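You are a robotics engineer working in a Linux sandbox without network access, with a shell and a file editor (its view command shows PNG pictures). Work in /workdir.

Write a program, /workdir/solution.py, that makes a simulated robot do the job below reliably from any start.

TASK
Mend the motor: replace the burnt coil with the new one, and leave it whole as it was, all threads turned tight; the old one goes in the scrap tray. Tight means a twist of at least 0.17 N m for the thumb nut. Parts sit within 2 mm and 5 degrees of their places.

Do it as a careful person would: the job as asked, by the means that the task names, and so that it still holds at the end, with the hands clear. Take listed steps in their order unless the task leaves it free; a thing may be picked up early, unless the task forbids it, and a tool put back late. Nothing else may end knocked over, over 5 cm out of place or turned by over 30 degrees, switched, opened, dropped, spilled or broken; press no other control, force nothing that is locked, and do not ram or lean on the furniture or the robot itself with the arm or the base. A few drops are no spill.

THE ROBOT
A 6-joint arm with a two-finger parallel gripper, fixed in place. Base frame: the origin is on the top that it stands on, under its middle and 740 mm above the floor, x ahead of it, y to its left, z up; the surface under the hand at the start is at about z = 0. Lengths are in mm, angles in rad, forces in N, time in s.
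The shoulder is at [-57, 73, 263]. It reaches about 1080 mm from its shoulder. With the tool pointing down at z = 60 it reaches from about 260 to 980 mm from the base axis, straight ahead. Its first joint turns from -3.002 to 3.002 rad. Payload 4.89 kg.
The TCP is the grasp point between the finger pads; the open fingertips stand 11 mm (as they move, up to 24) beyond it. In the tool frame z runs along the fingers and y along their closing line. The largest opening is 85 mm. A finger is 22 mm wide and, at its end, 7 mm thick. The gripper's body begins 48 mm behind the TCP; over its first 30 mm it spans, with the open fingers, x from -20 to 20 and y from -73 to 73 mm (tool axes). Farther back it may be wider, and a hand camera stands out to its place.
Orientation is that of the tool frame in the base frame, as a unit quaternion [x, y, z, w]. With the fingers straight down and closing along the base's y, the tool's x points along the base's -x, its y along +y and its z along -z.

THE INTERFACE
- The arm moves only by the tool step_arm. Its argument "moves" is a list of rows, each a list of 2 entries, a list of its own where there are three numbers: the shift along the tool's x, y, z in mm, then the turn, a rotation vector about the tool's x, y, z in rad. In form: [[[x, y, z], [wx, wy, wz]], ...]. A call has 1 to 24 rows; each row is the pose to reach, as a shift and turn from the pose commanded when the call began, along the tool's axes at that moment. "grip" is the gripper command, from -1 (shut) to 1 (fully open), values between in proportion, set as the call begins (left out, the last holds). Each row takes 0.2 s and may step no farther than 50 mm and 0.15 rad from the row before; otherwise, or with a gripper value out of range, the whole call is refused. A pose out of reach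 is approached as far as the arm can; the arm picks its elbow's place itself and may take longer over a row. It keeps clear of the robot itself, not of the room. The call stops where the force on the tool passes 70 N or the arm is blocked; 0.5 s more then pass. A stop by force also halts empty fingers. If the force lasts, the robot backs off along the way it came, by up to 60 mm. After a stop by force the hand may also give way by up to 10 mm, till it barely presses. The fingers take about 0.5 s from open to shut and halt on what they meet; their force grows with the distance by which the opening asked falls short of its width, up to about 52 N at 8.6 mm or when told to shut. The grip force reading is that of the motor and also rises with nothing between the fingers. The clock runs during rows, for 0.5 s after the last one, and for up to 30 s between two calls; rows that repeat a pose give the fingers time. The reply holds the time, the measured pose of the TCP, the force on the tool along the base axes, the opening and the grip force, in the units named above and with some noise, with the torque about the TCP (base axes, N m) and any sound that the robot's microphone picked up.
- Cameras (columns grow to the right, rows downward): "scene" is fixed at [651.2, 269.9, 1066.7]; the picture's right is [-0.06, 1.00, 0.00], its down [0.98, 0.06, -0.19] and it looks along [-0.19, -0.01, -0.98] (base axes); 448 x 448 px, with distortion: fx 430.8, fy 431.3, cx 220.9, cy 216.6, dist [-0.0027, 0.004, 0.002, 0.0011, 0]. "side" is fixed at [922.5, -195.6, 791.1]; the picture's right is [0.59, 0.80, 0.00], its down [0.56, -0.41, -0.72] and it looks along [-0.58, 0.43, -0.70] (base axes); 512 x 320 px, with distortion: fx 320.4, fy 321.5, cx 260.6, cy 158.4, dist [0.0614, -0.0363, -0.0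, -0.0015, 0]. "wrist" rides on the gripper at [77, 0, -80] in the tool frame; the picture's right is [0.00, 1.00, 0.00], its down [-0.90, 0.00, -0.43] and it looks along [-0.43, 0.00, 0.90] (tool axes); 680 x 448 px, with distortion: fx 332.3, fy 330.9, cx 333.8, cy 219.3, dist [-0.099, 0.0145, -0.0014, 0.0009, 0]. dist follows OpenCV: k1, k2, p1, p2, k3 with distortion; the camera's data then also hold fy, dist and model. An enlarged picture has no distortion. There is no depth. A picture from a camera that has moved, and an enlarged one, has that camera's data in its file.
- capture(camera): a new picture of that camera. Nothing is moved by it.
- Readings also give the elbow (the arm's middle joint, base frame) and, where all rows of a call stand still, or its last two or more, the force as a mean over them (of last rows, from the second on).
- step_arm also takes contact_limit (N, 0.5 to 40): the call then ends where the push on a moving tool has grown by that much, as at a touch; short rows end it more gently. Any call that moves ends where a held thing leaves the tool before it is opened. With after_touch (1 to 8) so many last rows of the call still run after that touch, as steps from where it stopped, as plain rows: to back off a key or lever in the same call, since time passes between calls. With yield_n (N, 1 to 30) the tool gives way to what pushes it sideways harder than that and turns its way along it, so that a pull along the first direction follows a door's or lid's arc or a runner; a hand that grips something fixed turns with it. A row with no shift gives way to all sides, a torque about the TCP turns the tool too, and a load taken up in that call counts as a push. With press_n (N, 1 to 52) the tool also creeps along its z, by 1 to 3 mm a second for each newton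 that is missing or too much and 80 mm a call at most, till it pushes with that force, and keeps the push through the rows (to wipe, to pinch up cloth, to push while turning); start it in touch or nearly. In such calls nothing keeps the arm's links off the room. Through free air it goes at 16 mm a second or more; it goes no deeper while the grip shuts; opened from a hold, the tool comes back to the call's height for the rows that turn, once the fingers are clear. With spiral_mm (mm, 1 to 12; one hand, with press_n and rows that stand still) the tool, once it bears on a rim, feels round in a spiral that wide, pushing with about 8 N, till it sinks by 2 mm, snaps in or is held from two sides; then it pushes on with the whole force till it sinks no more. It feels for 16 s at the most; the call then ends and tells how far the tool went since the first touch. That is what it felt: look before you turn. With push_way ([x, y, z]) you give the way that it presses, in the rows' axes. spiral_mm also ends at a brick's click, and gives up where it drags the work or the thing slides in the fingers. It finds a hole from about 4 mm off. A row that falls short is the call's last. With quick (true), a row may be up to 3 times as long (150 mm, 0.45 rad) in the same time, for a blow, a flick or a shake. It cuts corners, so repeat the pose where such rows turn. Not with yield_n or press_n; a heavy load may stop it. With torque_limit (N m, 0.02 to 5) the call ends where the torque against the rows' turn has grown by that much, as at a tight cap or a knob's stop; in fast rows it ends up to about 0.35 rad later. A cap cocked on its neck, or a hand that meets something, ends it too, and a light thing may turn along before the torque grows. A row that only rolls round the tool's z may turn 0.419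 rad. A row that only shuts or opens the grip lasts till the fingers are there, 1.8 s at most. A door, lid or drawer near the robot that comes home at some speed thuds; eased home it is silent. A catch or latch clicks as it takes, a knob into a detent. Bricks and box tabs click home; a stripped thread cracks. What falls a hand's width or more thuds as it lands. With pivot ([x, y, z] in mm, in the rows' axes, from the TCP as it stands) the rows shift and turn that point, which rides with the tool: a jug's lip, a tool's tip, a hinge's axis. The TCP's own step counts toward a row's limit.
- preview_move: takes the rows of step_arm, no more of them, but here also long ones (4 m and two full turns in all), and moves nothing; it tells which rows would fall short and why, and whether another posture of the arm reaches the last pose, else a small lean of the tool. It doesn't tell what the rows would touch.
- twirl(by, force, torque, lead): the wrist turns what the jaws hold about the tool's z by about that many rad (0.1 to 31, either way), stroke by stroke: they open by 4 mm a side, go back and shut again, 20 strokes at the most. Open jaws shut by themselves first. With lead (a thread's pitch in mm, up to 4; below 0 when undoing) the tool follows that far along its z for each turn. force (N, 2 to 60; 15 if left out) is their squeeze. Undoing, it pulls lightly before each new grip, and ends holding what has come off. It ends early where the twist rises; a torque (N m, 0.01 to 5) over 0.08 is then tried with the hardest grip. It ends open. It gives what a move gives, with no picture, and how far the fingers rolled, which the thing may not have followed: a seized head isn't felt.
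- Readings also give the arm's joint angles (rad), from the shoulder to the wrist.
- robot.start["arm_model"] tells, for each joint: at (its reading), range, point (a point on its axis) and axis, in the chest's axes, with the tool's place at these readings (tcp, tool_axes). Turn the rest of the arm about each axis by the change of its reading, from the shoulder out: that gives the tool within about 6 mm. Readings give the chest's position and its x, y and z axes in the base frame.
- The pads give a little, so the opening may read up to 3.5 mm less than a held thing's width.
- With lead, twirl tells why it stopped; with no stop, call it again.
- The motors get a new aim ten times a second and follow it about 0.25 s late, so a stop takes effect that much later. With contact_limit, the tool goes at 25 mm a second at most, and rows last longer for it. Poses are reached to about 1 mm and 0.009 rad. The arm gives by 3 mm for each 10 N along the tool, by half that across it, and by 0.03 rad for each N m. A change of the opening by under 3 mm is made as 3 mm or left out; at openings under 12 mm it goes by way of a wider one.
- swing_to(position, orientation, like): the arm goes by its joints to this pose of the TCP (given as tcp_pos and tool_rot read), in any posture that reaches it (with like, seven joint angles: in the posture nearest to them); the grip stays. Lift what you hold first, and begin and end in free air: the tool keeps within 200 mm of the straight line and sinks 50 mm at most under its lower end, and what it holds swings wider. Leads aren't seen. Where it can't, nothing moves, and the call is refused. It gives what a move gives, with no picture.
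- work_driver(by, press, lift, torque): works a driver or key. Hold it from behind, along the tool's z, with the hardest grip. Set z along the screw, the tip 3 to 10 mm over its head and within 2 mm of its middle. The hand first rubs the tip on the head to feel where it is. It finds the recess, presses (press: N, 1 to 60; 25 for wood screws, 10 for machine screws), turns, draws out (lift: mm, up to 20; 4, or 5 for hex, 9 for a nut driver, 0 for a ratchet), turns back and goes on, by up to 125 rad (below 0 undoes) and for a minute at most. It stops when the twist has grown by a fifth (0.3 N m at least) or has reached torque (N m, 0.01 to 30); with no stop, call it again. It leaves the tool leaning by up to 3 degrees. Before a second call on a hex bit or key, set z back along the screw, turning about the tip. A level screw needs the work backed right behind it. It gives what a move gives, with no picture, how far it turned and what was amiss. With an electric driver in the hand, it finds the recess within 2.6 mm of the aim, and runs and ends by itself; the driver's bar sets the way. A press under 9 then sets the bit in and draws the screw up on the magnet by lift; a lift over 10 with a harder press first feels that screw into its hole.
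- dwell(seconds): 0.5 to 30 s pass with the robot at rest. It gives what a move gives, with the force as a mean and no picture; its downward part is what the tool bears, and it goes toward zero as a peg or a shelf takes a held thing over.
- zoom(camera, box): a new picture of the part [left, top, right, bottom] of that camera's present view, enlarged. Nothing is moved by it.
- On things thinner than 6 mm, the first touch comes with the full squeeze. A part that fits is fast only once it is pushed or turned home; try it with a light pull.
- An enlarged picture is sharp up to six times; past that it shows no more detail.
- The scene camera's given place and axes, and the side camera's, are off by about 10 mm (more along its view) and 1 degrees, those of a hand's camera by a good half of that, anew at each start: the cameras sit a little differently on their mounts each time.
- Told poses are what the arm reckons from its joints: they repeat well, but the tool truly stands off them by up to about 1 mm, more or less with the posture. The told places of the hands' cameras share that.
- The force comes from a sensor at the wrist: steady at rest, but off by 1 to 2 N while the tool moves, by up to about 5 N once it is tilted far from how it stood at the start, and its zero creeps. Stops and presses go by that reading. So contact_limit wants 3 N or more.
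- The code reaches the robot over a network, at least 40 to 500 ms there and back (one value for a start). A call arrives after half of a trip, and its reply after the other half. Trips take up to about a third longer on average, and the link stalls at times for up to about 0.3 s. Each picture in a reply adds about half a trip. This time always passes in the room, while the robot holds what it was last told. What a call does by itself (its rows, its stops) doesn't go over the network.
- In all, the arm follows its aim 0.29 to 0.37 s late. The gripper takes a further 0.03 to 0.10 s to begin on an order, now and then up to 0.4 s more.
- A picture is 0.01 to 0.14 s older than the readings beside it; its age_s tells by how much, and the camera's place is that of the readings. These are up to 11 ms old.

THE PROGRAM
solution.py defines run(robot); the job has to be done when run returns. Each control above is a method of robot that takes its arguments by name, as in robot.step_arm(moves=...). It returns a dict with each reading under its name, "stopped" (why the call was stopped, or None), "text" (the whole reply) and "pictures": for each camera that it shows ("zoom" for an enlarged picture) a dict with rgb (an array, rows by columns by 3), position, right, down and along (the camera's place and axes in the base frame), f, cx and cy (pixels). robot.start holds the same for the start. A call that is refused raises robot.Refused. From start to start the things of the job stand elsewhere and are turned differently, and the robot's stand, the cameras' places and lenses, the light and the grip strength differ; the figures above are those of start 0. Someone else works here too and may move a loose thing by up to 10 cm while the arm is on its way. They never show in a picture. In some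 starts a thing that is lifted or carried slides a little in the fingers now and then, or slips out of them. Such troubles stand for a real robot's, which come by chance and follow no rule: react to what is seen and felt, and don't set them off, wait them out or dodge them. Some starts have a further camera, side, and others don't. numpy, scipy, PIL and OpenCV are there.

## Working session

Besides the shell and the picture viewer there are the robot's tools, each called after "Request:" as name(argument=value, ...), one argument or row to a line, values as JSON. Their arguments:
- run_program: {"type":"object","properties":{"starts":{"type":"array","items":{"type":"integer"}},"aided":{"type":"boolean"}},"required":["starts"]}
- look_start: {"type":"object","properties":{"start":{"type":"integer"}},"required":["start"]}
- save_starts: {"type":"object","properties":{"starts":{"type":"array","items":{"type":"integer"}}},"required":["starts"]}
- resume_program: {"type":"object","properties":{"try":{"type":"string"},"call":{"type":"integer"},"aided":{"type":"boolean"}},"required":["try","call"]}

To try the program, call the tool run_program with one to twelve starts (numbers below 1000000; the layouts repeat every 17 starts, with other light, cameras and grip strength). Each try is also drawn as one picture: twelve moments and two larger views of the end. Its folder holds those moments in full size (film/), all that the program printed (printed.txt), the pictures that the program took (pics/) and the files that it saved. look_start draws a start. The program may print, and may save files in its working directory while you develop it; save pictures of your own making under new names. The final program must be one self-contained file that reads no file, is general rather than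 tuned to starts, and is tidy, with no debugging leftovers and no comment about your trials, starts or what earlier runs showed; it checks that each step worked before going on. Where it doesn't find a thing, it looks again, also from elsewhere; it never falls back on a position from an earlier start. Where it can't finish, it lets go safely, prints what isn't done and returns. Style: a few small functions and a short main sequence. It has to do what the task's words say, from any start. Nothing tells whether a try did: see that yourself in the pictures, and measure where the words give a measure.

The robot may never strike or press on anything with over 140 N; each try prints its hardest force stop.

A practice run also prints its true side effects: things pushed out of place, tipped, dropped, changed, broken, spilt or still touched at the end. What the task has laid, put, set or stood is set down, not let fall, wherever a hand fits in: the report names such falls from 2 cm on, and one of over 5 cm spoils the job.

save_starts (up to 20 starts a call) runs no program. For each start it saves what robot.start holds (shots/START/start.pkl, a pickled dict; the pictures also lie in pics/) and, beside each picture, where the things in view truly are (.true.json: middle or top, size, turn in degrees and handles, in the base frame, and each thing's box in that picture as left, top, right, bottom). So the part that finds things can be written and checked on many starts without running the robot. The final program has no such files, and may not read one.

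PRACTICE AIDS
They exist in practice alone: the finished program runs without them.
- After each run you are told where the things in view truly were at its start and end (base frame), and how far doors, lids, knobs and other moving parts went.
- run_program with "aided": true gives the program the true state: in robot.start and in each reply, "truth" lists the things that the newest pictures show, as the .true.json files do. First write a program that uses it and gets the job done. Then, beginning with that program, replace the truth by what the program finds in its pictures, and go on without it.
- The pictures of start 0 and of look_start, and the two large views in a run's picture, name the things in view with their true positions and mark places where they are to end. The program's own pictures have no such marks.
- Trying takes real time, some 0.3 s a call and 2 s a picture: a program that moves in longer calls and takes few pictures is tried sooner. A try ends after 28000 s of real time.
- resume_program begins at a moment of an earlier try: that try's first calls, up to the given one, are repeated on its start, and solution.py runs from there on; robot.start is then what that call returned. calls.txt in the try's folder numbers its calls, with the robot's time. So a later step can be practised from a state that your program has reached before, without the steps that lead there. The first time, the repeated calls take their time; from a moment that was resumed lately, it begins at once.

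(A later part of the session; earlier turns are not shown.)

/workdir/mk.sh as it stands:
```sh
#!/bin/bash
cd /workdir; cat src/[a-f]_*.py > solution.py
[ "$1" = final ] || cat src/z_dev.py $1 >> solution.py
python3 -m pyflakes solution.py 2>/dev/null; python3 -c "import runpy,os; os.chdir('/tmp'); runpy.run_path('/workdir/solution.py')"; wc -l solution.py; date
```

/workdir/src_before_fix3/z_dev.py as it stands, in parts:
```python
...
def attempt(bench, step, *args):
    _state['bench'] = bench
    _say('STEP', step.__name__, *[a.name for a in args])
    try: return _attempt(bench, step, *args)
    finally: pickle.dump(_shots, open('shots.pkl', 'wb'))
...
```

Request:
run_program(
  starts=[56,57,58,59,60,61],
  aided=true,
)

```text
start 56: the program ran to its end; ended at 60 s after 33 calls; force stops 0; side effects: none; picture: runs/039_start56/film.png
truly, at the start (base frame, mm): new coil middle [599.0, 79.0, 20.0], turned -1.0 degrees; motor cover middle [400.0, 250.0, 81.0], turned 0.0 degrees; thumb nut middle [354.0, 250.0, 93.0], turned 0.0 degrees; thumb nut middle [446.0, 250.0, 93.0], turned 0.0 degrees; fan propeller middle [399.0, 264.0, 134.0], turned 0.0 degrees; burnt coil middle [400.0, 250.0, 58.0], turned 0.0 degrees; motor scrap top [595.0, 202.0, 4.0], turned 0.0 degrees; fan motor leaflet middle [282.0, 503.0, 133.0], turned 12.0 degrees
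truly, at the end (base frame, mm): motor rotor middle [400.0, 250.0, 86.0], turned 0.0 degrees; new coil middle [599.0, 79.0, 20.0], turned -1.0 degrees; motor cover middle [400.0, 250.0, 81.0], turned 0.0 degrees; thumb nut middle [354.0, 250.0, 93.0], turned 0.0 degrees; thumb nut middle [446.0, 250.0, 93.0], turned 0.0 degrees; fan propeller middle [419.0, 84.0, 18.0], turned 0.0 degrees; burnt coil middle [400.0, 250.0, 58.0], turned 0.0 degrees; motor scrap top [595.0, 202.0, 4.0], turned 0.0 degrees; scrap tray middle [595.0, 202.0, 13.0], turned 0.0 degrees; pivot block middle [260.0, -70.0, 15.0], turned -14.0 degrees
CRASH AttributeError("'numpy.random._generator.Generator' object has no attribute 'name'")

start 57: the program ran to its end; ended at 62 s after 33 calls; force stops 0; side effects: none; picture: runs/039_start57/film.png
truly, at the start (base frame, mm): new coil middle [615.0, 134.0, 20.0], turned 125.0 degrees; motor cover middle [449.0, 150.0, 81.0], turned 0.0 degrees; thumb nut middle [403.0, 150.0, 93.0], turned 0.0 degrees; thumb nut middle [495.0, 150.0, 93.0], turned 0.0 degrees; fan propeller middle [447.0, 164.0, 134.0], turned 0.0 degrees; burnt coil middle [449.0, 150.0, 58.0], turned 0.0 degrees; motor scrap top [798.0, 277.0, 4.0], turned -11.0 degrees; fan motor leaflet middle [363.0, 459.0, 133.0], turned -13.0 degrees; rotor stand middle [639.0, 260.0, 8.0], turned 0.0 degrees
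truly, at the end (base frame, mm): motor rotor middle [449.0, 150.0, 86.0], turned 0.0 degrees; new coil middle [615.0, 134.0, 20.0], turned 125.0 degrees; motor cover middle [449.0, 150.0, 81.0], turned 0.0 degrees; thumb nut middle [403.0, 150.0, 93.0], turned 0.0 degrees; thumb nut middle [495.0, 150.0, 93.0], turned 0.0 degrees; fan propeller middle [463.0, -21.0, 18.0], turned 0.0 degrees; burnt coil middle [449.0, 150.0, 58.0], turned 0.0 degrees; motor scrap top [798.0, 277.0, 4.0], turned -11.0 degrees; pivot block middle [309.0, -170.0, 15.0], turned -14.0 degrees
CRASH AttributeError("'numpy.random._generator.Generator' object has no attribute 'name'")

start 58: the program ran to its end; ended at 65 s after 33 calls; force stops 0; side effects: none; picture: runs/039_start58/film.png
truly, at the start (base frame, mm): new coil middle [531.0, 238.0, 20.0], turned 112.0 degrees; motor cover middle [449.0, 100.0, 81.0], turned 0.0 degrees; thumb nut middle [403.0, 100.0, 93.0], turned 0.0 degrees; thumb nut middle [495.0, 100.0, 93.0], turned 0.0 degrees; fan propeller middle [448.0, 114.0, 134.0], turned 0.0 degrees; motor scrap top [751.0, 58.0, 4.0], turned -7.0 degrees; scrap tray middle [751.0, 58.0, 13.0], turned -7.0 degrees
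truly, at the end (base frame, mm): motor rotor middle [449.0, 100.0, 86.0], turned 0.0 degrees; new coil middle [531.0, 238.0, 20.0], turned 112.0 degrees; motor cover middle [449.0, 100.0, 81.0], turned 0.0 degrees; thumb nut middle [403.0, 100.0, 93.0], turned 0.0 degrees; thumb nut middle [495.0, 100.0, 93.0], turned 0.0 degrees; fan propeller middle [473.0, -71.0, 18.0], turned 0.0 degrees; motor scrap top [751.0, 58.0, 4.0], turned -7.0 degrees; pivot block middle [309.0, -220.0, 15.0], turned -14.0 degrees; scrap tray middle [751.0, 58.0, 13.0], turned -7.0 degrees
CRASH AttributeError("'numpy.random._generator.Generator' object has no attribute 'name'")

start 59: the program ran to its end; ended at 61 s after 33 calls; force stops 0; side effects: none; picture: runs/039_start59/film.png
truly, at the start (base frame, mm): new coil middle [471.0, 21.0, 20.0], turned -139.0 degrees; motor cover middle [350.0, 150.0, 81.0], turned 0.0 degrees; thumb nut middle [304.0, 150.0, 93.0], turned 0.0 degrees; thumb nut middle [396.0, 150.0, 93.0], turned 0.0 degrees; fan propeller middle [349.0, 164.0, 134.0], turned 0.0 degrees; burnt coil middle [350.0, 150.0, 58.0], turned 0.0 degrees; motor scrap top [699.0, 227.0, 4.0], turned 37.0 degrees; fan motor leaflet middle [377.0, 463.0, 133.0], turned -3.0 degrees
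truly, at the end (base frame, mm): motor rotor middle [350.0, 150.0, 86.0], turned 0.0 degrees; new coil middle [471.0, 21.0, 20.0], turned -139.0 degrees; motor cover middle [350.0, 150.0, 81.0], turned 0.0 degrees; thumb nut middle [304.0, 150.0, 93.0], turned 0.0 degrees; thumb nut middle [396.0, 150.0, 93.0], turned 0.0 degrees; fan propeller middle [374.0, -81.0, 18.0], turned 0.0 degrees; burnt coil middle [350.0, 150.0, 58.0], turned 0.0 degrees; motor scrap top [699.0, 227.0, 4.0], turned 37.0 degrees; pivot block middle [210.0, -170.0, 15.0], turned -14.0 degrees; rotor stand middle [540.0, 260.0, 8.0], turned 0.0 degrees
CRASH AttributeError("'numpy.random._generator.Generator' object has no attribute 'name'")

start 60: the program ran to its end; ended at 334 s after 142 calls; force stops 0; side effects: none; picture: runs/039_start60/film.png
truly, at the start (base frame, mm): new coil middle [610.0, 62.0, 20.0], turned 176.0 degrees; motor cover middle [400.0, 200.0, 81.0], turned 0.0 degrees; thumb nut middle [354.0, 200.0, 93.0], turned 0.0 degrees; thumb nut middle [446.0, 200.0, 93.0], turned 0.0 degrees; fan propeller middle [399.0, 214.0, 134.0], turned 0.0 degrees; motor scrap top [784.0, 310.0, 4.0], turned 18.0 degrees; rotor stand middle [590.0, 310.0, 8.0], turned 0.0 degrees
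truly, at the end (base frame, mm): motor rotor middle [400.0, 200.0, 86.0], turned 0.0 degrees; new coil middle [610.0, 62.0, 20.0], turned 176.0 degrees; motor cover middle [635.0, 170.0, 18.0], turned 1.0 degrees; thumb nut middle [541.0, 201.0, 8.0], turned -67.0 degrees; thumb nut middle [531.0, 125.0, 8.0], turned -113.0 degrees; fan propeller middle [429.0, 29.0, 18.0], turned 0.0 degrees; burnt coil middle [400.0, 200.0, 58.0], turned 0.0 degrees; motor scrap top [784.0, 310.0, 4.0], turned 18.0 degrees; pivot block middle [260.0, -120.0, 15.0], turned -14.0 degrees; rotor stand middle [590.0, 310.0, 8.0], turned 0.0 degrees
CRASH AttributeError("'numpy.random._generator.Generator' object has no attribute 'name'")

start 61: the program ran to its end; ended at 60 s after 33 calls; force stops 0; side effects: none; picture: runs/039_start61/film.png
truly, at the start (base frame, mm): new coil middle [680.0, 120.0, 20.0], turned -68.0 degrees; motor cover middle [498.0, 151.0, 81.0], turned 0.0 degrees; thumb nut middle [452.0, 151.0, 93.0], turned 0.0 degrees; thumb nut middle [544.0, 151.0, 93.0], turned 0.0 degrees; fan propeller middle [497.0, 165.0, 134.0], turned 0.0 degrees; motor scrap top [880.0, 231.0, 4.0], turned -18.0 degrees; rotor stand middle [688.0, 261.0, 8.0], turned 0.0 degrees; pivot block middle [358.0, -169.0, 15.0], turned -14.0 degrees
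truly, at the end (base frame, mm): motor rotor middle [498.0, 151.0, 86.0], turned 0.0 degrees; new coil middle [680.0, 120.0, 20.0], turned -68.0 degrees; motor cover middle [498.0, 151.0, 81.0], turned 0.0 degrees; thumb nut middle [452.0, 151.0, 93.0], turned 0.0 degrees; thumb nut middle [544.0, 151.0, 93.0], turned 0.0 degrees; fan propeller middle [521.0, -21.0, 18.0], turned 0.0 degrees; motor scrap top [880.0, 231.0, 4.0], turned -18.0 degrees; pivot block middle [358.0, -169.0, 15.0], turned -14.0 degrees
CRASH AttributeError("'numpy.random._generator.Generator' object has no attribute 'name'")
```

```bash
cd /workdir && sed -i "s/\*\[a.name for a in args\]/*[getattr(a, 'name', '') for a in args]/" src/z_dev.py && ./mk.sh dev/flip.py
```

```text
1321 solution.py
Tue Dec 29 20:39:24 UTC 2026
```

Request:
run_program(
  starts=[56,57,58,60,62,63],
  aided=true,
)

```text
start 56: the program ran to its end; ended at 77 s after 46 calls; force stops 0; side effects: motor fan is still touched; picture: runs/040_start56/film.png
truly, at the start (base frame, mm): new coil middle [599.0, 79.0, 20.0], turned -1.0 degrees; motor cover middle [400.0, 250.0, 81.0], turned 0.0 degrees; thumb nut middle [354.0, 250.0, 93.0], turned 0.0 degrees; thumb nut middle [446.0, 250.0, 93.0], turned 0.0 degrees; fan propeller middle [399.0, 264.0, 134.0], turned 0.0 degrees; burnt coil middle [400.0, 250.0, 58.0], turned 0.0 degrees; motor scrap top [595.0, 202.0, 4.0], turned 0.0 degrees; fan motor leaflet middle [282.0, 503.0, 133.0], turned 12.0 degrees
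truly, at the end (base frame, mm): motor rotor middle [400.0, 250.0, 86.0], turned 0.0 degrees; new coil middle [599.0, 79.0, 20.0], turned -1.0 degrees; motor cover middle [400.0, 250.0, 81.0], turned 0.0 degrees; thumb nut middle [354.0, 250.0, 93.0], turned 0.0 degrees; thumb nut middle [446.0, 250.0, 93.0], turned 0.0 degrees; fan propeller middle [419.0, 84.0, 30.0], turned 0.0 degrees; burnt coil middle [400.0, 250.0, 58.0], turned 0.0 degrees; motor scrap top [595.0, 202.0, 4.0], turned 0.0 degrees; pivot block middle [260.0, -70.0, 15.0], turned -14.0 degrees; scrap tray middle [595.0, 202.0, 13.0], turned 0.0 degrees; rotor stand middle [590.0, 360.0, 8.0], turned 0.0 degrees; washer rest middle [760.0, 10.0, 7.0], turned -9.0 degrees; fan motor leaflet middle [282.0, 503.0, 133.0], turned 12.0 degrees
CRASH ValueError('high <= 0')

start 57: the program ran to its end; ended at 168 s after 96 calls; force stops 0; side effects: motor fan is still touched; picture: runs/040_start57/film.png
truly, at the start (base frame, mm): new coil middle [615.0, 134.0, 20.0], turned 125.0 degrees; motor cover middle [449.0, 150.0, 81.0], turned 0.0 degrees; thumb nut middle [403.0, 150.0, 93.0], turned 0.0 degrees; thumb nut middle [495.0, 150.0, 93.0], turned 0.0 degrees; fan propeller middle [447.0, 164.0, 134.0], turned 0.0 degrees; burnt coil middle [449.0, 150.0, 58.0], turned 0.0 degrees; motor scrap top [798.0, 277.0, 4.0], turned -11.0 degrees; fan motor leaflet middle [363.0, 459.0, 133.0], turned -13.0 degrees; rotor stand middle [639.0, 260.0, 8.0], turned 0.0 degrees
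truly, at the end (base frame, mm): motor rotor middle [449.0, 150.0, 86.0], turned 0.0 degrees; new coil middle [615.0, 134.0, 20.0], turned 125.0 degrees; motor cover middle [449.0, 150.0, 81.0], turned 0.0 degrees; thumb nut middle [403.0, 150.0, 93.0], turned 0.0 degrees; thumb nut middle [495.0, 150.0, 93.0], turned 0.0 degrees; fan propeller middle [616.0, -1.0, 202.0], turned -71.0 degrees; burnt coil middle [449.0, 150.0, 58.0], turned 0.0 degrees; motor scrap top [798.0, 277.0, 4.0], turned -11.0 degrees; washer rest middle [809.0, -90.0, 7.0], turned -9.0 degrees; rotor stand middle [639.0, 260.0, 8.0], turned 0.0 degrees; scrap tray middle [798.0, 277.0, 13.0], turned -11.0 degrees; pivot block middle [309.0, -170.0, 15.0], turned -14.0 degrees
Trouble: row 1 steps farther than a row can; nothing moved.
Trouble: row 1 steps farther than a row can; nothing moved.
Trouble: row 1 steps farther than a row can; nothing moved.
The motor is mended.

start 58: the program ran to its end; ended at 141 s after 79 calls; force stops 0; side effects: none; picture: runs/040_start58/film.png
truly, at the start (base frame, mm): new coil middle [531.0, 238.0, 20.0], turned 112.0 degrees; motor cover middle [449.0, 100.0, 81.0], turned 0.0 degrees; thumb nut middle [403.0, 100.0, 93.0], turned 0.0 degrees; thumb nut middle [495.0, 100.0, 93.0], turned 0.0 degrees; fan propeller middle [448.0, 114.0, 134.0], turned 0.0 degrees; motor scrap top [751.0, 58.0, 4.0], turned -7.0 degrees; scrap tray middle [751.0, 58.0, 13.0], turned -7.0 degrees
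truly, at the end (base frame, mm): motor rotor middle [449.0, 100.0, 86.0], turned 0.0 degrees; new coil middle [531.0, 238.0, 20.0], turned 112.0 degrees; motor cover middle [449.0, 100.0, 81.0], turned 0.0 degrees; thumb nut middle [403.0, 100.0, 93.0], turned 0.0 degrees; thumb nut middle [495.0, 100.0, 93.0], turned 0.0 degrees; fan propeller middle [721.0, -256.0, 19.0], turned 101.0 degrees; burnt coil middle [449.0, 100.0, 58.0], turned 0.0 degrees; motor scrap top [751.0, 58.0, 4.0], turned -7.0 degrees; washer rest middle [809.0, -140.0, 7.0], turned -9.0 degrees; scrap tray middle [751.0, 58.0, 13.0], turned -7.0 degrees; rotor stand middle [639.0, 210.0, 8.0], turned 0.0 degrees; pivot block middle [309.0, -220.0, 15.0], turned -14.0 degrees
Trouble: the arm was stopped on its way.
Trouble: the arm was stopped on its way.
Trouble: row 1 steps farther than a row can; nothing moved.
The motor is mended.

start 60: the program ran to its end; ended at 358 s after 159 calls; force stops 0; side effects: none; picture: runs/040_start60/film.png
truly, at the start (base frame, mm): new coil middle [610.0, 62.0, 20.0], turned 176.0 degrees; motor cover middle [400.0, 200.0, 81.0], turned 0.0 degrees; thumb nut middle [354.0, 200.0, 93.0], turned 0.0 degrees; thumb nut middle [446.0, 200.0, 93.0], turned 0.0 degrees; fan propeller middle [399.0, 214.0, 134.0], turned 0.0 degrees; motor scrap top [784.0, 310.0, 4.0], turned 18.0 degrees; rotor stand middle [590.0, 310.0, 8.0], turned 0.0 degrees
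truly, at the end (base frame, mm): motor rotor middle [400.0, 200.0, 86.0], turned -1.0 degrees; new coil middle [610.0, 62.0, 20.0], turned 176.0 degrees; motor cover middle [630.0, 165.0, 18.0], turned 0.0 degrees; thumb nut middle [541.0, 200.0, 8.0], turned -67.0 degrees; thumb nut middle [526.0, 120.0, 8.0], turned -113.0 degrees; fan propeller middle [424.0, 30.0, 18.0], turned 0.0 degrees; burnt coil middle [400.0, 200.0, 58.0], turned 0.0 degrees; motor scrap top [784.0, 310.0, 4.0], turned 18.0 degrees; washer rest middle [760.0, -40.0, 7.0], turned -9.0 degrees; rotor stand middle [590.0, 310.0, 8.0], turned 0.0 degrees; scrap tray middle [784.0, 310.0, 13.0], turned 18.0 degrees
Trouble: the cover is out of reach.
Trouble: the cover is out of reach.
Trouble: the cover is out of reach.
The motor is mended.

start 62: the program ran to its end; ended at 359 s after 161 calls; force stops 0; side effects: none; picture: runs/040_start62/film.png
truly, at the start (base frame, mm): new coil middle [504.0, 97.0, 20.0], turned -36.0 degrees; motor cover middle [498.0, 250.0, 81.0], turned 0.0 degrees; thumb nut middle [452.0, 250.0, 93.0], turned 0.0 degrees; thumb nut middle [544.0, 250.0, 93.0], turned 0.0 degrees; fan propeller middle [497.0, 264.0, 134.0], turned 0.0 degrees; burnt coil middle [498.0, 250.0, 58.0], turned 0.0 degrees; motor scrap top [794.0, 198.0, 4.0], turned 8.0 degrees; fan motor leaflet middle [403.0, 522.0, 133.0], turned 10.0 degrees
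truly, at the end (base frame, mm): motor rotor middle [498.0, 250.0, 86.0], turned 0.0 degrees; new coil middle [504.0, 97.0, 20.0], turned -36.0 degrees; motor cover middle [483.0, -25.0, 18.0], turned 0.0 degrees; thumb nut middle [578.0, 145.0, 8.0], turned -113.0 degrees; thumb nut middle [638.0, 250.0, 8.0], turned -67.0 degrees; fan propeller middle [657.0, 39.0, 18.0], turned 0.0 degrees; burnt coil middle [498.0, 250.0, 58.0], turned 0.0 degrees; motor scrap top [794.0, 198.0, 4.0], turned 8.0 degrees; pivot block middle [358.0, -70.0, 15.0], turned -14.0 degrees
Trouble: the cover is out of reach.
Trouble: the cover is out of reach.
Trouble: the cover is out of reach.
The motor is mended.

start 63: the program ran to its end; ended at 289 s after 158 calls; force stops 0; side effects: none; picture: runs/040_start63/film.png
truly, at the start (base frame, mm): new coil middle [625.0, 271.0, 20.0], turned 59.0 degrees; motor cover middle [450.0, 250.0, 81.0], turned 0.0 degrees; thumb nut middle [404.0, 250.0, 93.0], turned 0.0 degrees; thumb nut middle [496.0, 250.0, 93.0], turned 0.0 degrees; fan propeller middle [449.0, 264.0, 134.0], turned 0.0 degrees; motor scrap top [833.0, 241.0, 4.0], turned 37.0 degrees
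truly, at the end (base frame, mm): motor rotor middle [450.0, 250.0, 86.0], turned 0.0 degrees; new coil middle [625.0, 271.0, 20.0], turned 59.0 degrees; motor cover middle [665.0, 91.0, 18.0], turned 0.0 degrees; thumb nut middle [575.0, 170.0, 8.0], turned -111.0 degrees; thumb nut middle [586.0, 231.0, 8.0], turned -66.0 degrees; fan propeller middle [475.0, 79.0, 18.0], turned 0.0 degrees; burnt coil middle [450.0, 250.0, 58.0], turned 0.0 degrees; motor scrap top [833.0, 241.0, 4.0], turned 37.0 degrees; washer rest middle [810.0, 10.0, 7.0], turned -9.0 degrees; scrap tray middle [833.0, 241.0, 13.0], turned 37.0 degrees; rotor stand middle [640.0, 360.0, 8.0], turned 0.0 degrees
Trouble: the cover is out of reach.
Trouble: the cover is out of reach.
Trouble: the cover is out of reach.
The motor is mended.
```

```bash
cd /workdir && for s in 57 58; do echo == $s; awk '/STEP _drill/{f=1} f' runs/040_start$s/log.txt | cut -c1-220 | tail -n 62; done
```

```text
== 57
  66.9 #37  examine propeller [464.43 -34.99   0.05] tilt 0.2 yaw -30.2 mid [464.46 -34.95  18.05] TRUE [462.0, -20.0, 18.0] tilt 0 yaw 0.0 z [0.0, 36.0]
  66.9 #38  grasp propeller [458.05 -38.65  40.65] [ 30.   -28.65]
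  69.8 #39    step 7 {'grip': -0.01} [439.8, -49.4, 184.6] j6 -1.33 F [-0.5, -1.3, -0.6] Tz 0.07 w 42.5  
  71.4 #40    step 4 {'grip': -0.01} [439.6, -49.9, 79.9] j6 -1.332 F [-0.9, -1.1, -0.3] Tz 0.05 w 42.5  
  75.9 #42    step 16 {'contact_limit': 5} [457.3, -38.4, 40.7] j6 -1.248 F [-0.8, -1.4, -0.7] Tz 0.07 w 42.5  
  77.7 #43    step 1 {'grip': -1.0} [457.4, -38.5, 40.4] j6 -1.246 F [-0.7, -1.9, -0.3] Tz 0.09 w 33.7  
  79.3 #44    step 4 {} [457.5, -38.5, 52.8] j6 -1.246 F [-0.4, -1.7, -2.1] Tz 0.08 w 33.7  
  80.7 #45    step 3 {} [457.6, -38.5, 115.9] j6 -1.246 F [-0.6, -1.0, -2.0] Tz 0.02 w 33.7  
  82.5 #46    step 5 {} [457.8, -38.3, 115.7] j6 -0.958 F [0.4, 0.3, -0.9] Tz 0.01 w 33.7  
  85.1 #47    step 9 {} [660.4, -10.9, 115.1] j6 0.241 F [0.0, -0.2, -0.5] Tz -0.01 w 33.7  
  86.5 #48    step 3 {} [660.6, -11.0, 185.4] j6 0.239 F [0.1, 0.0, -1.0] Tz -0.02 w 33.7  
  91.3 #49    step 16 {} [647.6, -5.5, 185.3] j6 -0.038 F [0.3, -4.6, -0.1] Tz -0.57 w 33.7  
  92.9 #50    step 1 {'grip': 1.0} [647.6, -5.5, 185.3] j6 -0.038 F [0.1, -4.4, 0.5] Tz -0.55 w 85.1  ['heard: thud']
  92.9 #51 PRINT Trouble: row 1 steps farther than a row can; nothing moved.
  94.2 #52    step 1 {'grip': 1.0} [647.6, -5.5, 185.3] j6 -0.038 F [0.2, -4.4, 0.4] Tz -0.54 w 85.1  
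  95.2 #53    step 5 {} [647.6, -5.5, 185.2] j6 -0.038 F [0.3, -4.5, 0.4] Tz -0.55 w 85.1  
  99.8 #54    step 15 {} [647.9, -5.5, 185.3] j6 0.244 F [0.5, -0.3, -0.7] Tz 0.0 w 85.1  
 101.5 #55    step 4 {} [647.4, -5.2, 284.7] j6 0.244 F [0.6, 0.3, -0.3] Tz -0.01 w 85.1  
 103.3 #56    step 5 {'grip': 1.0} [649.1, 84.7, 284.4] j6 -0.082 F [0.1, -0.3, 0.0] Tz -0.01 w 85.1  
 105.4 #58    step 5 {'grip': 1.0} [649.3, -75.5, 284.6] j6 -0.351 F [0.3, 0.5, -0.3] Tz 0.0 w 85.1  
 105.4 #59   sight propeller [57, 59] [656.73  -4.69  37.  ] tilt 180.0 yaw 35.4 0.93; [ 700.58 -101.74   16.54] tilt 0.0 yaw 10.0 0.01
 105.4 #59  examine propeller [656.91  -4.72  36.  ] tilt 180.0 yaw 35.4 mid [656.91  -4.72  18.  ] TRUE [644.0, 3.0, 18.0] tilt 180 yaw -114.0 z [0.0, 36.0]
 105.4 #60  grasp propeller [647.32  -4.72  52.55] [  0.   -28.65]
 108.0 #61    step 5 {'grip': -0.01} [625.7, -4.7, 184.8] j6 -0.272 F [-0.5, -1.7, -0.5] Tz 0.13 w 41.4  
 109.6 #62    step 4 {'grip': -0.01} [625.8, -5.0, 92.3] j6 -0.272 F [-0.5, -1.1, -0.4] Tz 0.1 w 41.4  
 114.0 #64    step 16 {'contact_limit': 5} [647.1, -4.2, 52.4] j6 -0.258 F [-0.4, -1.6, -0.6] Tz 0.12 w 41.4  
 116.2 #65    step 1 {'grip': -1.0} [647.3, -4.4, 52.6] j6 -0.26 F [-0.5, -1.5, -0.4] Tz 0.12 w 31.4  
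 117.8 #66    step 4 {} [647.1, -4.2, 64.6] j6 -0.26 F [-0.6, -1.0, -1.6] Tz 0.06 w 31.4  
 119.2 #67    step 3 {} [647.3, -4.3, 121.4] j6 -0.26 F [-0.5, -1.3, -2.0] Tz 0.08 w 31.4  
 121.0 #68    step 5 {} [647.2, -4.2, 121.5] j6 -0.234 F [0.3, 0.6, -1.0] Tz -0.01 w 31.4  
 122.2 #69    step 2 {} [628.5, 9.2, 121.8] j6 -0.246 F [0.4, 0.1, -0.5] Tz -0.01 w 31.4  
 123.6 #70    step 3 {} [628.8, 10.3, 185.3] j6 -0.244 F [-0.1, 0.2, -1.0] Tz -0.01 w 31.4  
 127.4 #71    step 16 {} [626.9, 11.2, 182.1] j6 0.016 F [0.7, 3.8, -12.3] Tz -0.74 w 32.9  
 128.6 #72    step 2 {} [626.2, 11.3, 183.1] j6 0.03 F [0.6, 2.7, -11.7] Tz -0.8 w 33.3  
 131.7 #73    step 1 {'grip': 1.0} [625.7, 13.8, 181.1] j6 0.014 F [0.6, -3.8, 1.6] Tz -0.55 w 85.1  ['heard: thud']
 131.7 #74 PRINT Trouble: row 1 steps farther than a row can; nothing moved.
 133.0 #75    step 1 {'grip': 1.0} [625.7, 13.8, 181.1] j6 0.014 F [0.6, -4.0, 1.5] Tz -0.58 w 85.1  
 134.2 #76    step 5 {} [625.7, 13.8, 181.1] j6 0.014 F [0.8, -4.0, 1.3] Tz -0.59 w 85.1  
 138.2 #77    step 16 {} [626.7, 13.7, 185.0] j6 -0.232 F [0.5, 0.0, -0.4] Tz -0.02 w 85.1  
 139.8 #78    step 4 {} [626.9, 13.5, 285.1] j6 -0.232 F [0.2, 0.2, -0.7] Tz -0.02 w 85.1  
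 141.6 #79    step 4 {'grip': 1.0} [629.7, 100.4, 284.9] j6 -0.058 F [0.4, -0.3, 0.0] Tz 0.0 w 85.1  
 144.1 #81    step 6 {'grip': 1.0} [629.7, -59.7, 285.3] j6 -0.342 F [0.1, 0.3, -0.3] Tz -0.01 w 85.1  
 144.1 #82   sight propeller [80, 82] [533.2  -33.16  37.49] tilt 180.0 yaw 31.1 0.91; [ 543.91 -101.31   33.02] tilt 180.0 yaw -28.6 0.06
 144.1 #82  examine propeller [533.38 -33.55  36.  ] tilt 180.0 yaw 30.8 mid [533.38 -33.55  18.  ] TRUE [521.0, -25.0, 18.0] tilt 180 yaw -119.0 z [0.0, 36.0]
 144.1 #83  grasp propeller [523.79 -33.55  52.55] [  0.   -28.65]
 147.0 #84    step 6 {'grip': -0.01} [503.2, -33.3, 184.7] j6 -0.468 F [0.1, -1.4, -0.8] Tz 0.13 w 42.5  
 148.6 #85    step 4 {'grip': -0.01} [503.0, -33.1, 92.0] j6 -0.469 F [-0.2, -1.2, -0.7] Tz 0.09 w 42.5  
 152.9 #87    step 16 {'contact_limit': 5} [523.6, -33.1, 52.3] j6 -0.44 F [-0.3, -1.3, -0.6] Tz 0.1 w 42.5  
 154.7 #88    step 1 {'grip': -1.0} [523.6, -33.2, 52.5] j6 -0.438 F [-0.5, -1.0, -0.2] Tz 0.07 w 32.6  
 156.3 #89    step 4 {} [523.5, -33.1, 64.4] j6 -0.438 F [-0.3, -1.3, -1.9] Tz 0.08 w 32.6  
 157.7 #90    step 3 {} [523.3, -32.9, 122.1] j6 -0.438 F [-0.3, -1.2, -1.9] Tz 0.08 w 32.6  
 159.6 #91    step 5 {} [523.7, -33.0, 121.9] j6 -0.365 F [0.3, -0.1, -0.8] Tz -0.01 w 32.6  
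 161.3 #92    step 5 {} [649.7, -5.3, 122.2] j6 -0.332 F [-0.2, 0.2, -0.9] Tz -0.01 w 32.6  
 162.7 #93    step 3 {} [649.5, -5.3, 185.7] j6 -0.332 F [0.3, 0.3, -1.1] Tz -0.02 w 32.6  
 167.0 #94    step 16 {} [645.3, -5.3, 185.0] j6 -0.002 F [1.3, -3.0, 1.3] Tz -0.47 w 31.4  
 167.0 #95 PRINT Trouble: row 1 steps farther than a row can; nothing moved.
 167.0 #95 PRINT The motor is mended.
 167.0 #96 END propeller [616.0, -1.0, 202.0] tilt 61 yaw -71.0 z [106.0, 299.0]
 167.0 #96 END nut [403.0, 150.0, 93.0] tilt 0 yaw 0.0 z [85.0, 101.0] | [495.0, 150.0, 93.0] tilt 0 yaw 0.0 z [85.0, 101.0]
 167.0 #96 END cover [449.0, 150.0, 81.0] tilt 0 yaw 0.0 z [63.0, 98.0]
 167.0 #96 END new coil [615.0, 134.0, 20.0] tilt 0 yaw 125.0 z [0.0, 40.0]
 167.0 #96 END rotor [449.0, 150.0, 86.0] tilt 0 yaw 0.0 z [37.0, 135.0] | [639.0, 260.0, 8.0] tilt 0 yaw 0.0 z [0.0, 16.0]
== 58
  57.3 #30 STEP _drill propeller
  60.0 #31    step 4 {} [449.4, 100.4, 284.8] j6 1.487 F [-0.6, 0.5, -0.3] Tz -0.01 w 85.1  
  63.7 #32    step 14 {'grip': 1.0} [478.7, -49.3, 339.9] j6 -0.436 F [0.5, -0.1, -0.7] Tz 0.0 w 85.1  
  63.7 #33 STEP _over propeller 
  65.4 #34    step 3 {'grip': 1.0} [473.9, 5.2, 285.3] j6 -0.312 F [0.5, -0.8, -0.6] Tz 0.02 w 85.1  
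  67.8 #36    step 6 {'grip': 1.0} [473.7, -155.5, 285.1] j6 -0.667 F [0.8, 0.4, -0.7] Tz 0.0 w 85.1  
  67.8 #37  examine propeller [474.1  -86.34   0.03] tilt 0.1 yaw -30.1 mid [474.1  -86.38  18.03] TRUE [472.0, -72.0, 18.0] tilt 0 yaw 0.0 z [0.0, 36.0]
  67.8 #38  grasp propeller [467.66 -90.11  40.64] [ 30.   -28.65]
  70.7 #39    step 7 {'grip': -0.01} [449.4, -100.3, 184.9] j6 -1.431 F [0.9, -0.9, -0.3] Tz 0.09 w 41.6  
  72.3 #40    step 4 {'grip': -0.01} [449.2, -100.6, 80.4] j6 -1.433 F [-0.2, -1.0, 0.1] Tz 0.04 w 41.6  
  77.1 #42    step 17 {'contact_limit': 5} [467.4, -89.1, 41.0] j6 -1.353 F [0.4, -1.0, -0.3] Tz 0.07 w 41.6  
  78.3 #43    step 1 {'grip': -1.0} [467.3, -89.1, 41.1] j6 -1.354 F [0.6, -1.4, -0.3] Tz 0.09 w 33.7  
  80.0 #44    step 4 {} [467.3, -88.9, 52.6] j6 -1.353 F [0.4, -0.5, -1.0] Tz 0.03 w 33.7  
  81.5 #45    step 3 {} [466.3, -89.0, 115.5] j6 -1.356 F [0.4, -1.5, -0.5] Tz 0.07 w 33.7  
  83.3 #46    step 5 {} [467.2, -88.9, 115.6] j6 -1.066 F [-0.6, 0.0, -1.3] Tz 0.01 w 33.7  
  85.6 #47    step 7 {} [680.5, -124.9, 115.0] j6 -0.845 F [0.5, 0.7, -1.0] Tz 0.01 w 33.7  
  87.0 #48    step 3 {} [680.4, -124.4, 185.2] j6 -0.843 F [0.0, 1.1, -0.4] Tz -0.01 w 33.7  
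  90.5 #49    step 16 {} [673.2, -131.9, 177.0] j6 -0.026 F [-9.0, -9.6, -42.4] Tz 0.18 w 32.3  
  90.5 #49 PRINT Trouble: the arm was stopped on its way.
  94.1 #51    step 13 {} [668.9, -129.3, 135.5] j6 -0.853 F [0.7, 0.3, -0.2] Tz 0.02 w 32.3  
  94.1 #51 PRINT Trouble: the arm was stopped on its way.
  97.3 #53    step 11 {} [663.2, -99.9, 116.6] j6 0.412 F [1.0, 0.4, -0.3] Tz 0.02 w 32.3  
  99.2 #54    step 5 {} [663.5, -99.8, 117.0] j6 0.457 F [1.9, 0.3, -1.5] Tz -0.09 w 32.3  
 100.4 #55    step 2 {} [663.5, -99.7, 96.3] j6 0.457 F [1.1, -0.4, -1.3] Tz 0.01 w 32.3  
 103.5 #56    step 11 {'contact_limit': 6} [663.5, -99.9, 51.0] j6 0.457 F [0.7, 0.3, -1.9] Tz -0.01 w 32.3  
 105.9 #57    step 16 {'contact_limit': 4} [663.4, -100.0, 43.1] j6 0.457 F [1.3, -0.6, 0.4] Tz 0.04 w 32.3 stopped in row 9: the force on the tool changed by as much as was aske 
 107.2 #58    step 1 {'grip': 0.18} [663.4, -100.0, 43.0] j6 0.457 F [0.8, -0.3, -0.8] Tz 0.01 w 50.8  
 109.2 #59    step 6 {} [648.0, -84.6, 82.5] j6 0.478 F [1.9, 0.0, -1.3] Tz -0.07 w 50.8  
 109.2 #59  set [ 668.81 -104.92    0.  ] [-45.84 -28.67]
 111.5 #60    step 7 {} [648.4, -83.5, 285.1] j6 0.478 F [0.7, 0.2, -1.6] Tz -0.05 w 50.8  
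 114.2 #61    step 9 {'grip': 1.0} [669.4, -14.2, 284.3] j6 -0.244 F [-0.1, 0.3, -0.7] Tz 0.01 w 84.8  
 116.7 #63    step 6 {'grip': 1.0} [668.3, -174.2, 284.7] j6 -0.49 F [0.1, 0.7, -1.1] Tz -0.01 w 84.8  
 116.7 #64  examine propeller [ 672.92 -109.27    0.05] tilt 0.2 yaw -105.2 mid [ 672.89 -109.32   18.05] TRUE [686.0, -104.0, 18.0] tilt 0 yaw -75.0 z [0.0, 36.0]
 116.7 #65  grasp propeller [ 666.45 -105.63   40.65] [-30.   -28.65]
 119.5 #66    step 7 {'grip': -0.01} [647.6, -94.2, 185.3] j6 0.154 F [0.9, -0.7, -1.2] Tz 0.03 w 41.9  
 121.2 #67    step 4 {'grip': -0.01} [648.0, -94.5, 80.0] j6 0.152 F [1.2, -1.1, -1.4] Tz 0.06 w 41.9  
 125.6 #69    step 16 {'contact_limit': 5} [666.3, -104.2, 40.7] j6 0.147 F [-0.4, -1.3, -0.9] Tz 0.11 w 41.9  
 126.8 #70    step 1 {'grip': -1.0} [666.2, -104.2, 40.8] j6 0.147 F [0.1, -0.6, -0.3] Tz 0.06 w 33.7  
 128.5 #71    step 4 {} [666.5, -104.6, 52.4] j6 0.147 F [1.0, -0.1, -1.7] Tz -0.03 w 33.7  
 129.9 #72    step 3 {} [666.1, -104.5, 121.2] j6 0.147 F [0.2, -0.1, -1.4] Tz 0.01 w 33.7  
 131.8 #73    step 5 {} [666.2, -104.7, 120.7] j6 0.134 F [0.4, -0.4, -1.3] Tz 0.0 w 33.7  
 133.2 #74    step 3 {} [683.6, -143.1, 120.4] j6 0.269 F [-0.3, 0.9, -1.8] Tz 0.0 w 33.7  
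 134.7 #75    step 3 {} [683.8, -143.1, 185.1] j6 0.269 F [0.1, -0.3, -0.9] Tz 0.0 w 33.7  
 138.9 #76    step 16 {} [673.4, -135.7, 185.2] j6 0.04 F [2.3, -0.7, 1.1] Tz 0.24 w 33.7  
 140.4 #77    step 1 {'grip': 1.0} [673.4, -135.7, 185.2] j6 0.04 F [2.3, -0.8, 1.8] Tz 0.23 w 85.1  ['heard: thud']
 140.4 #78 PRINT Trouble: row 1 steps farther than a row can; nothing moved.
 140.4 #78 PRINT The motor is mended.
 140.4 #79 END propeller [720.0, -251.0, 20.0] tilt 171 yaw 101.0 z [-11.0, 51.0]
 140.4 #79 END nut [403.0, 100.0, 93.0] tilt 0 yaw 0.0 z [85.0, 101.0] | [495.0, 100.0, 93.0] tilt 0 yaw 0.0 z [85.0, 101.0]
 140.4 #79 END cover [449.0, 100.0, 81.0] tilt 0 yaw 0.0 z [63.0, 98.0]
 140.4 #79 END new coil [531.0, 238.0, 20.0] tilt 0 yaw 112.0 z [0.0, 40.0]
 140.4 #79 END rotor [449.0, 100.0, 86.0] tilt 0 yaw 0.0 z [37.0, 135.0] | [639.0, 210.0, 8.0] tilt 0 yaw 0.0 z [0.0, 16.0]
```

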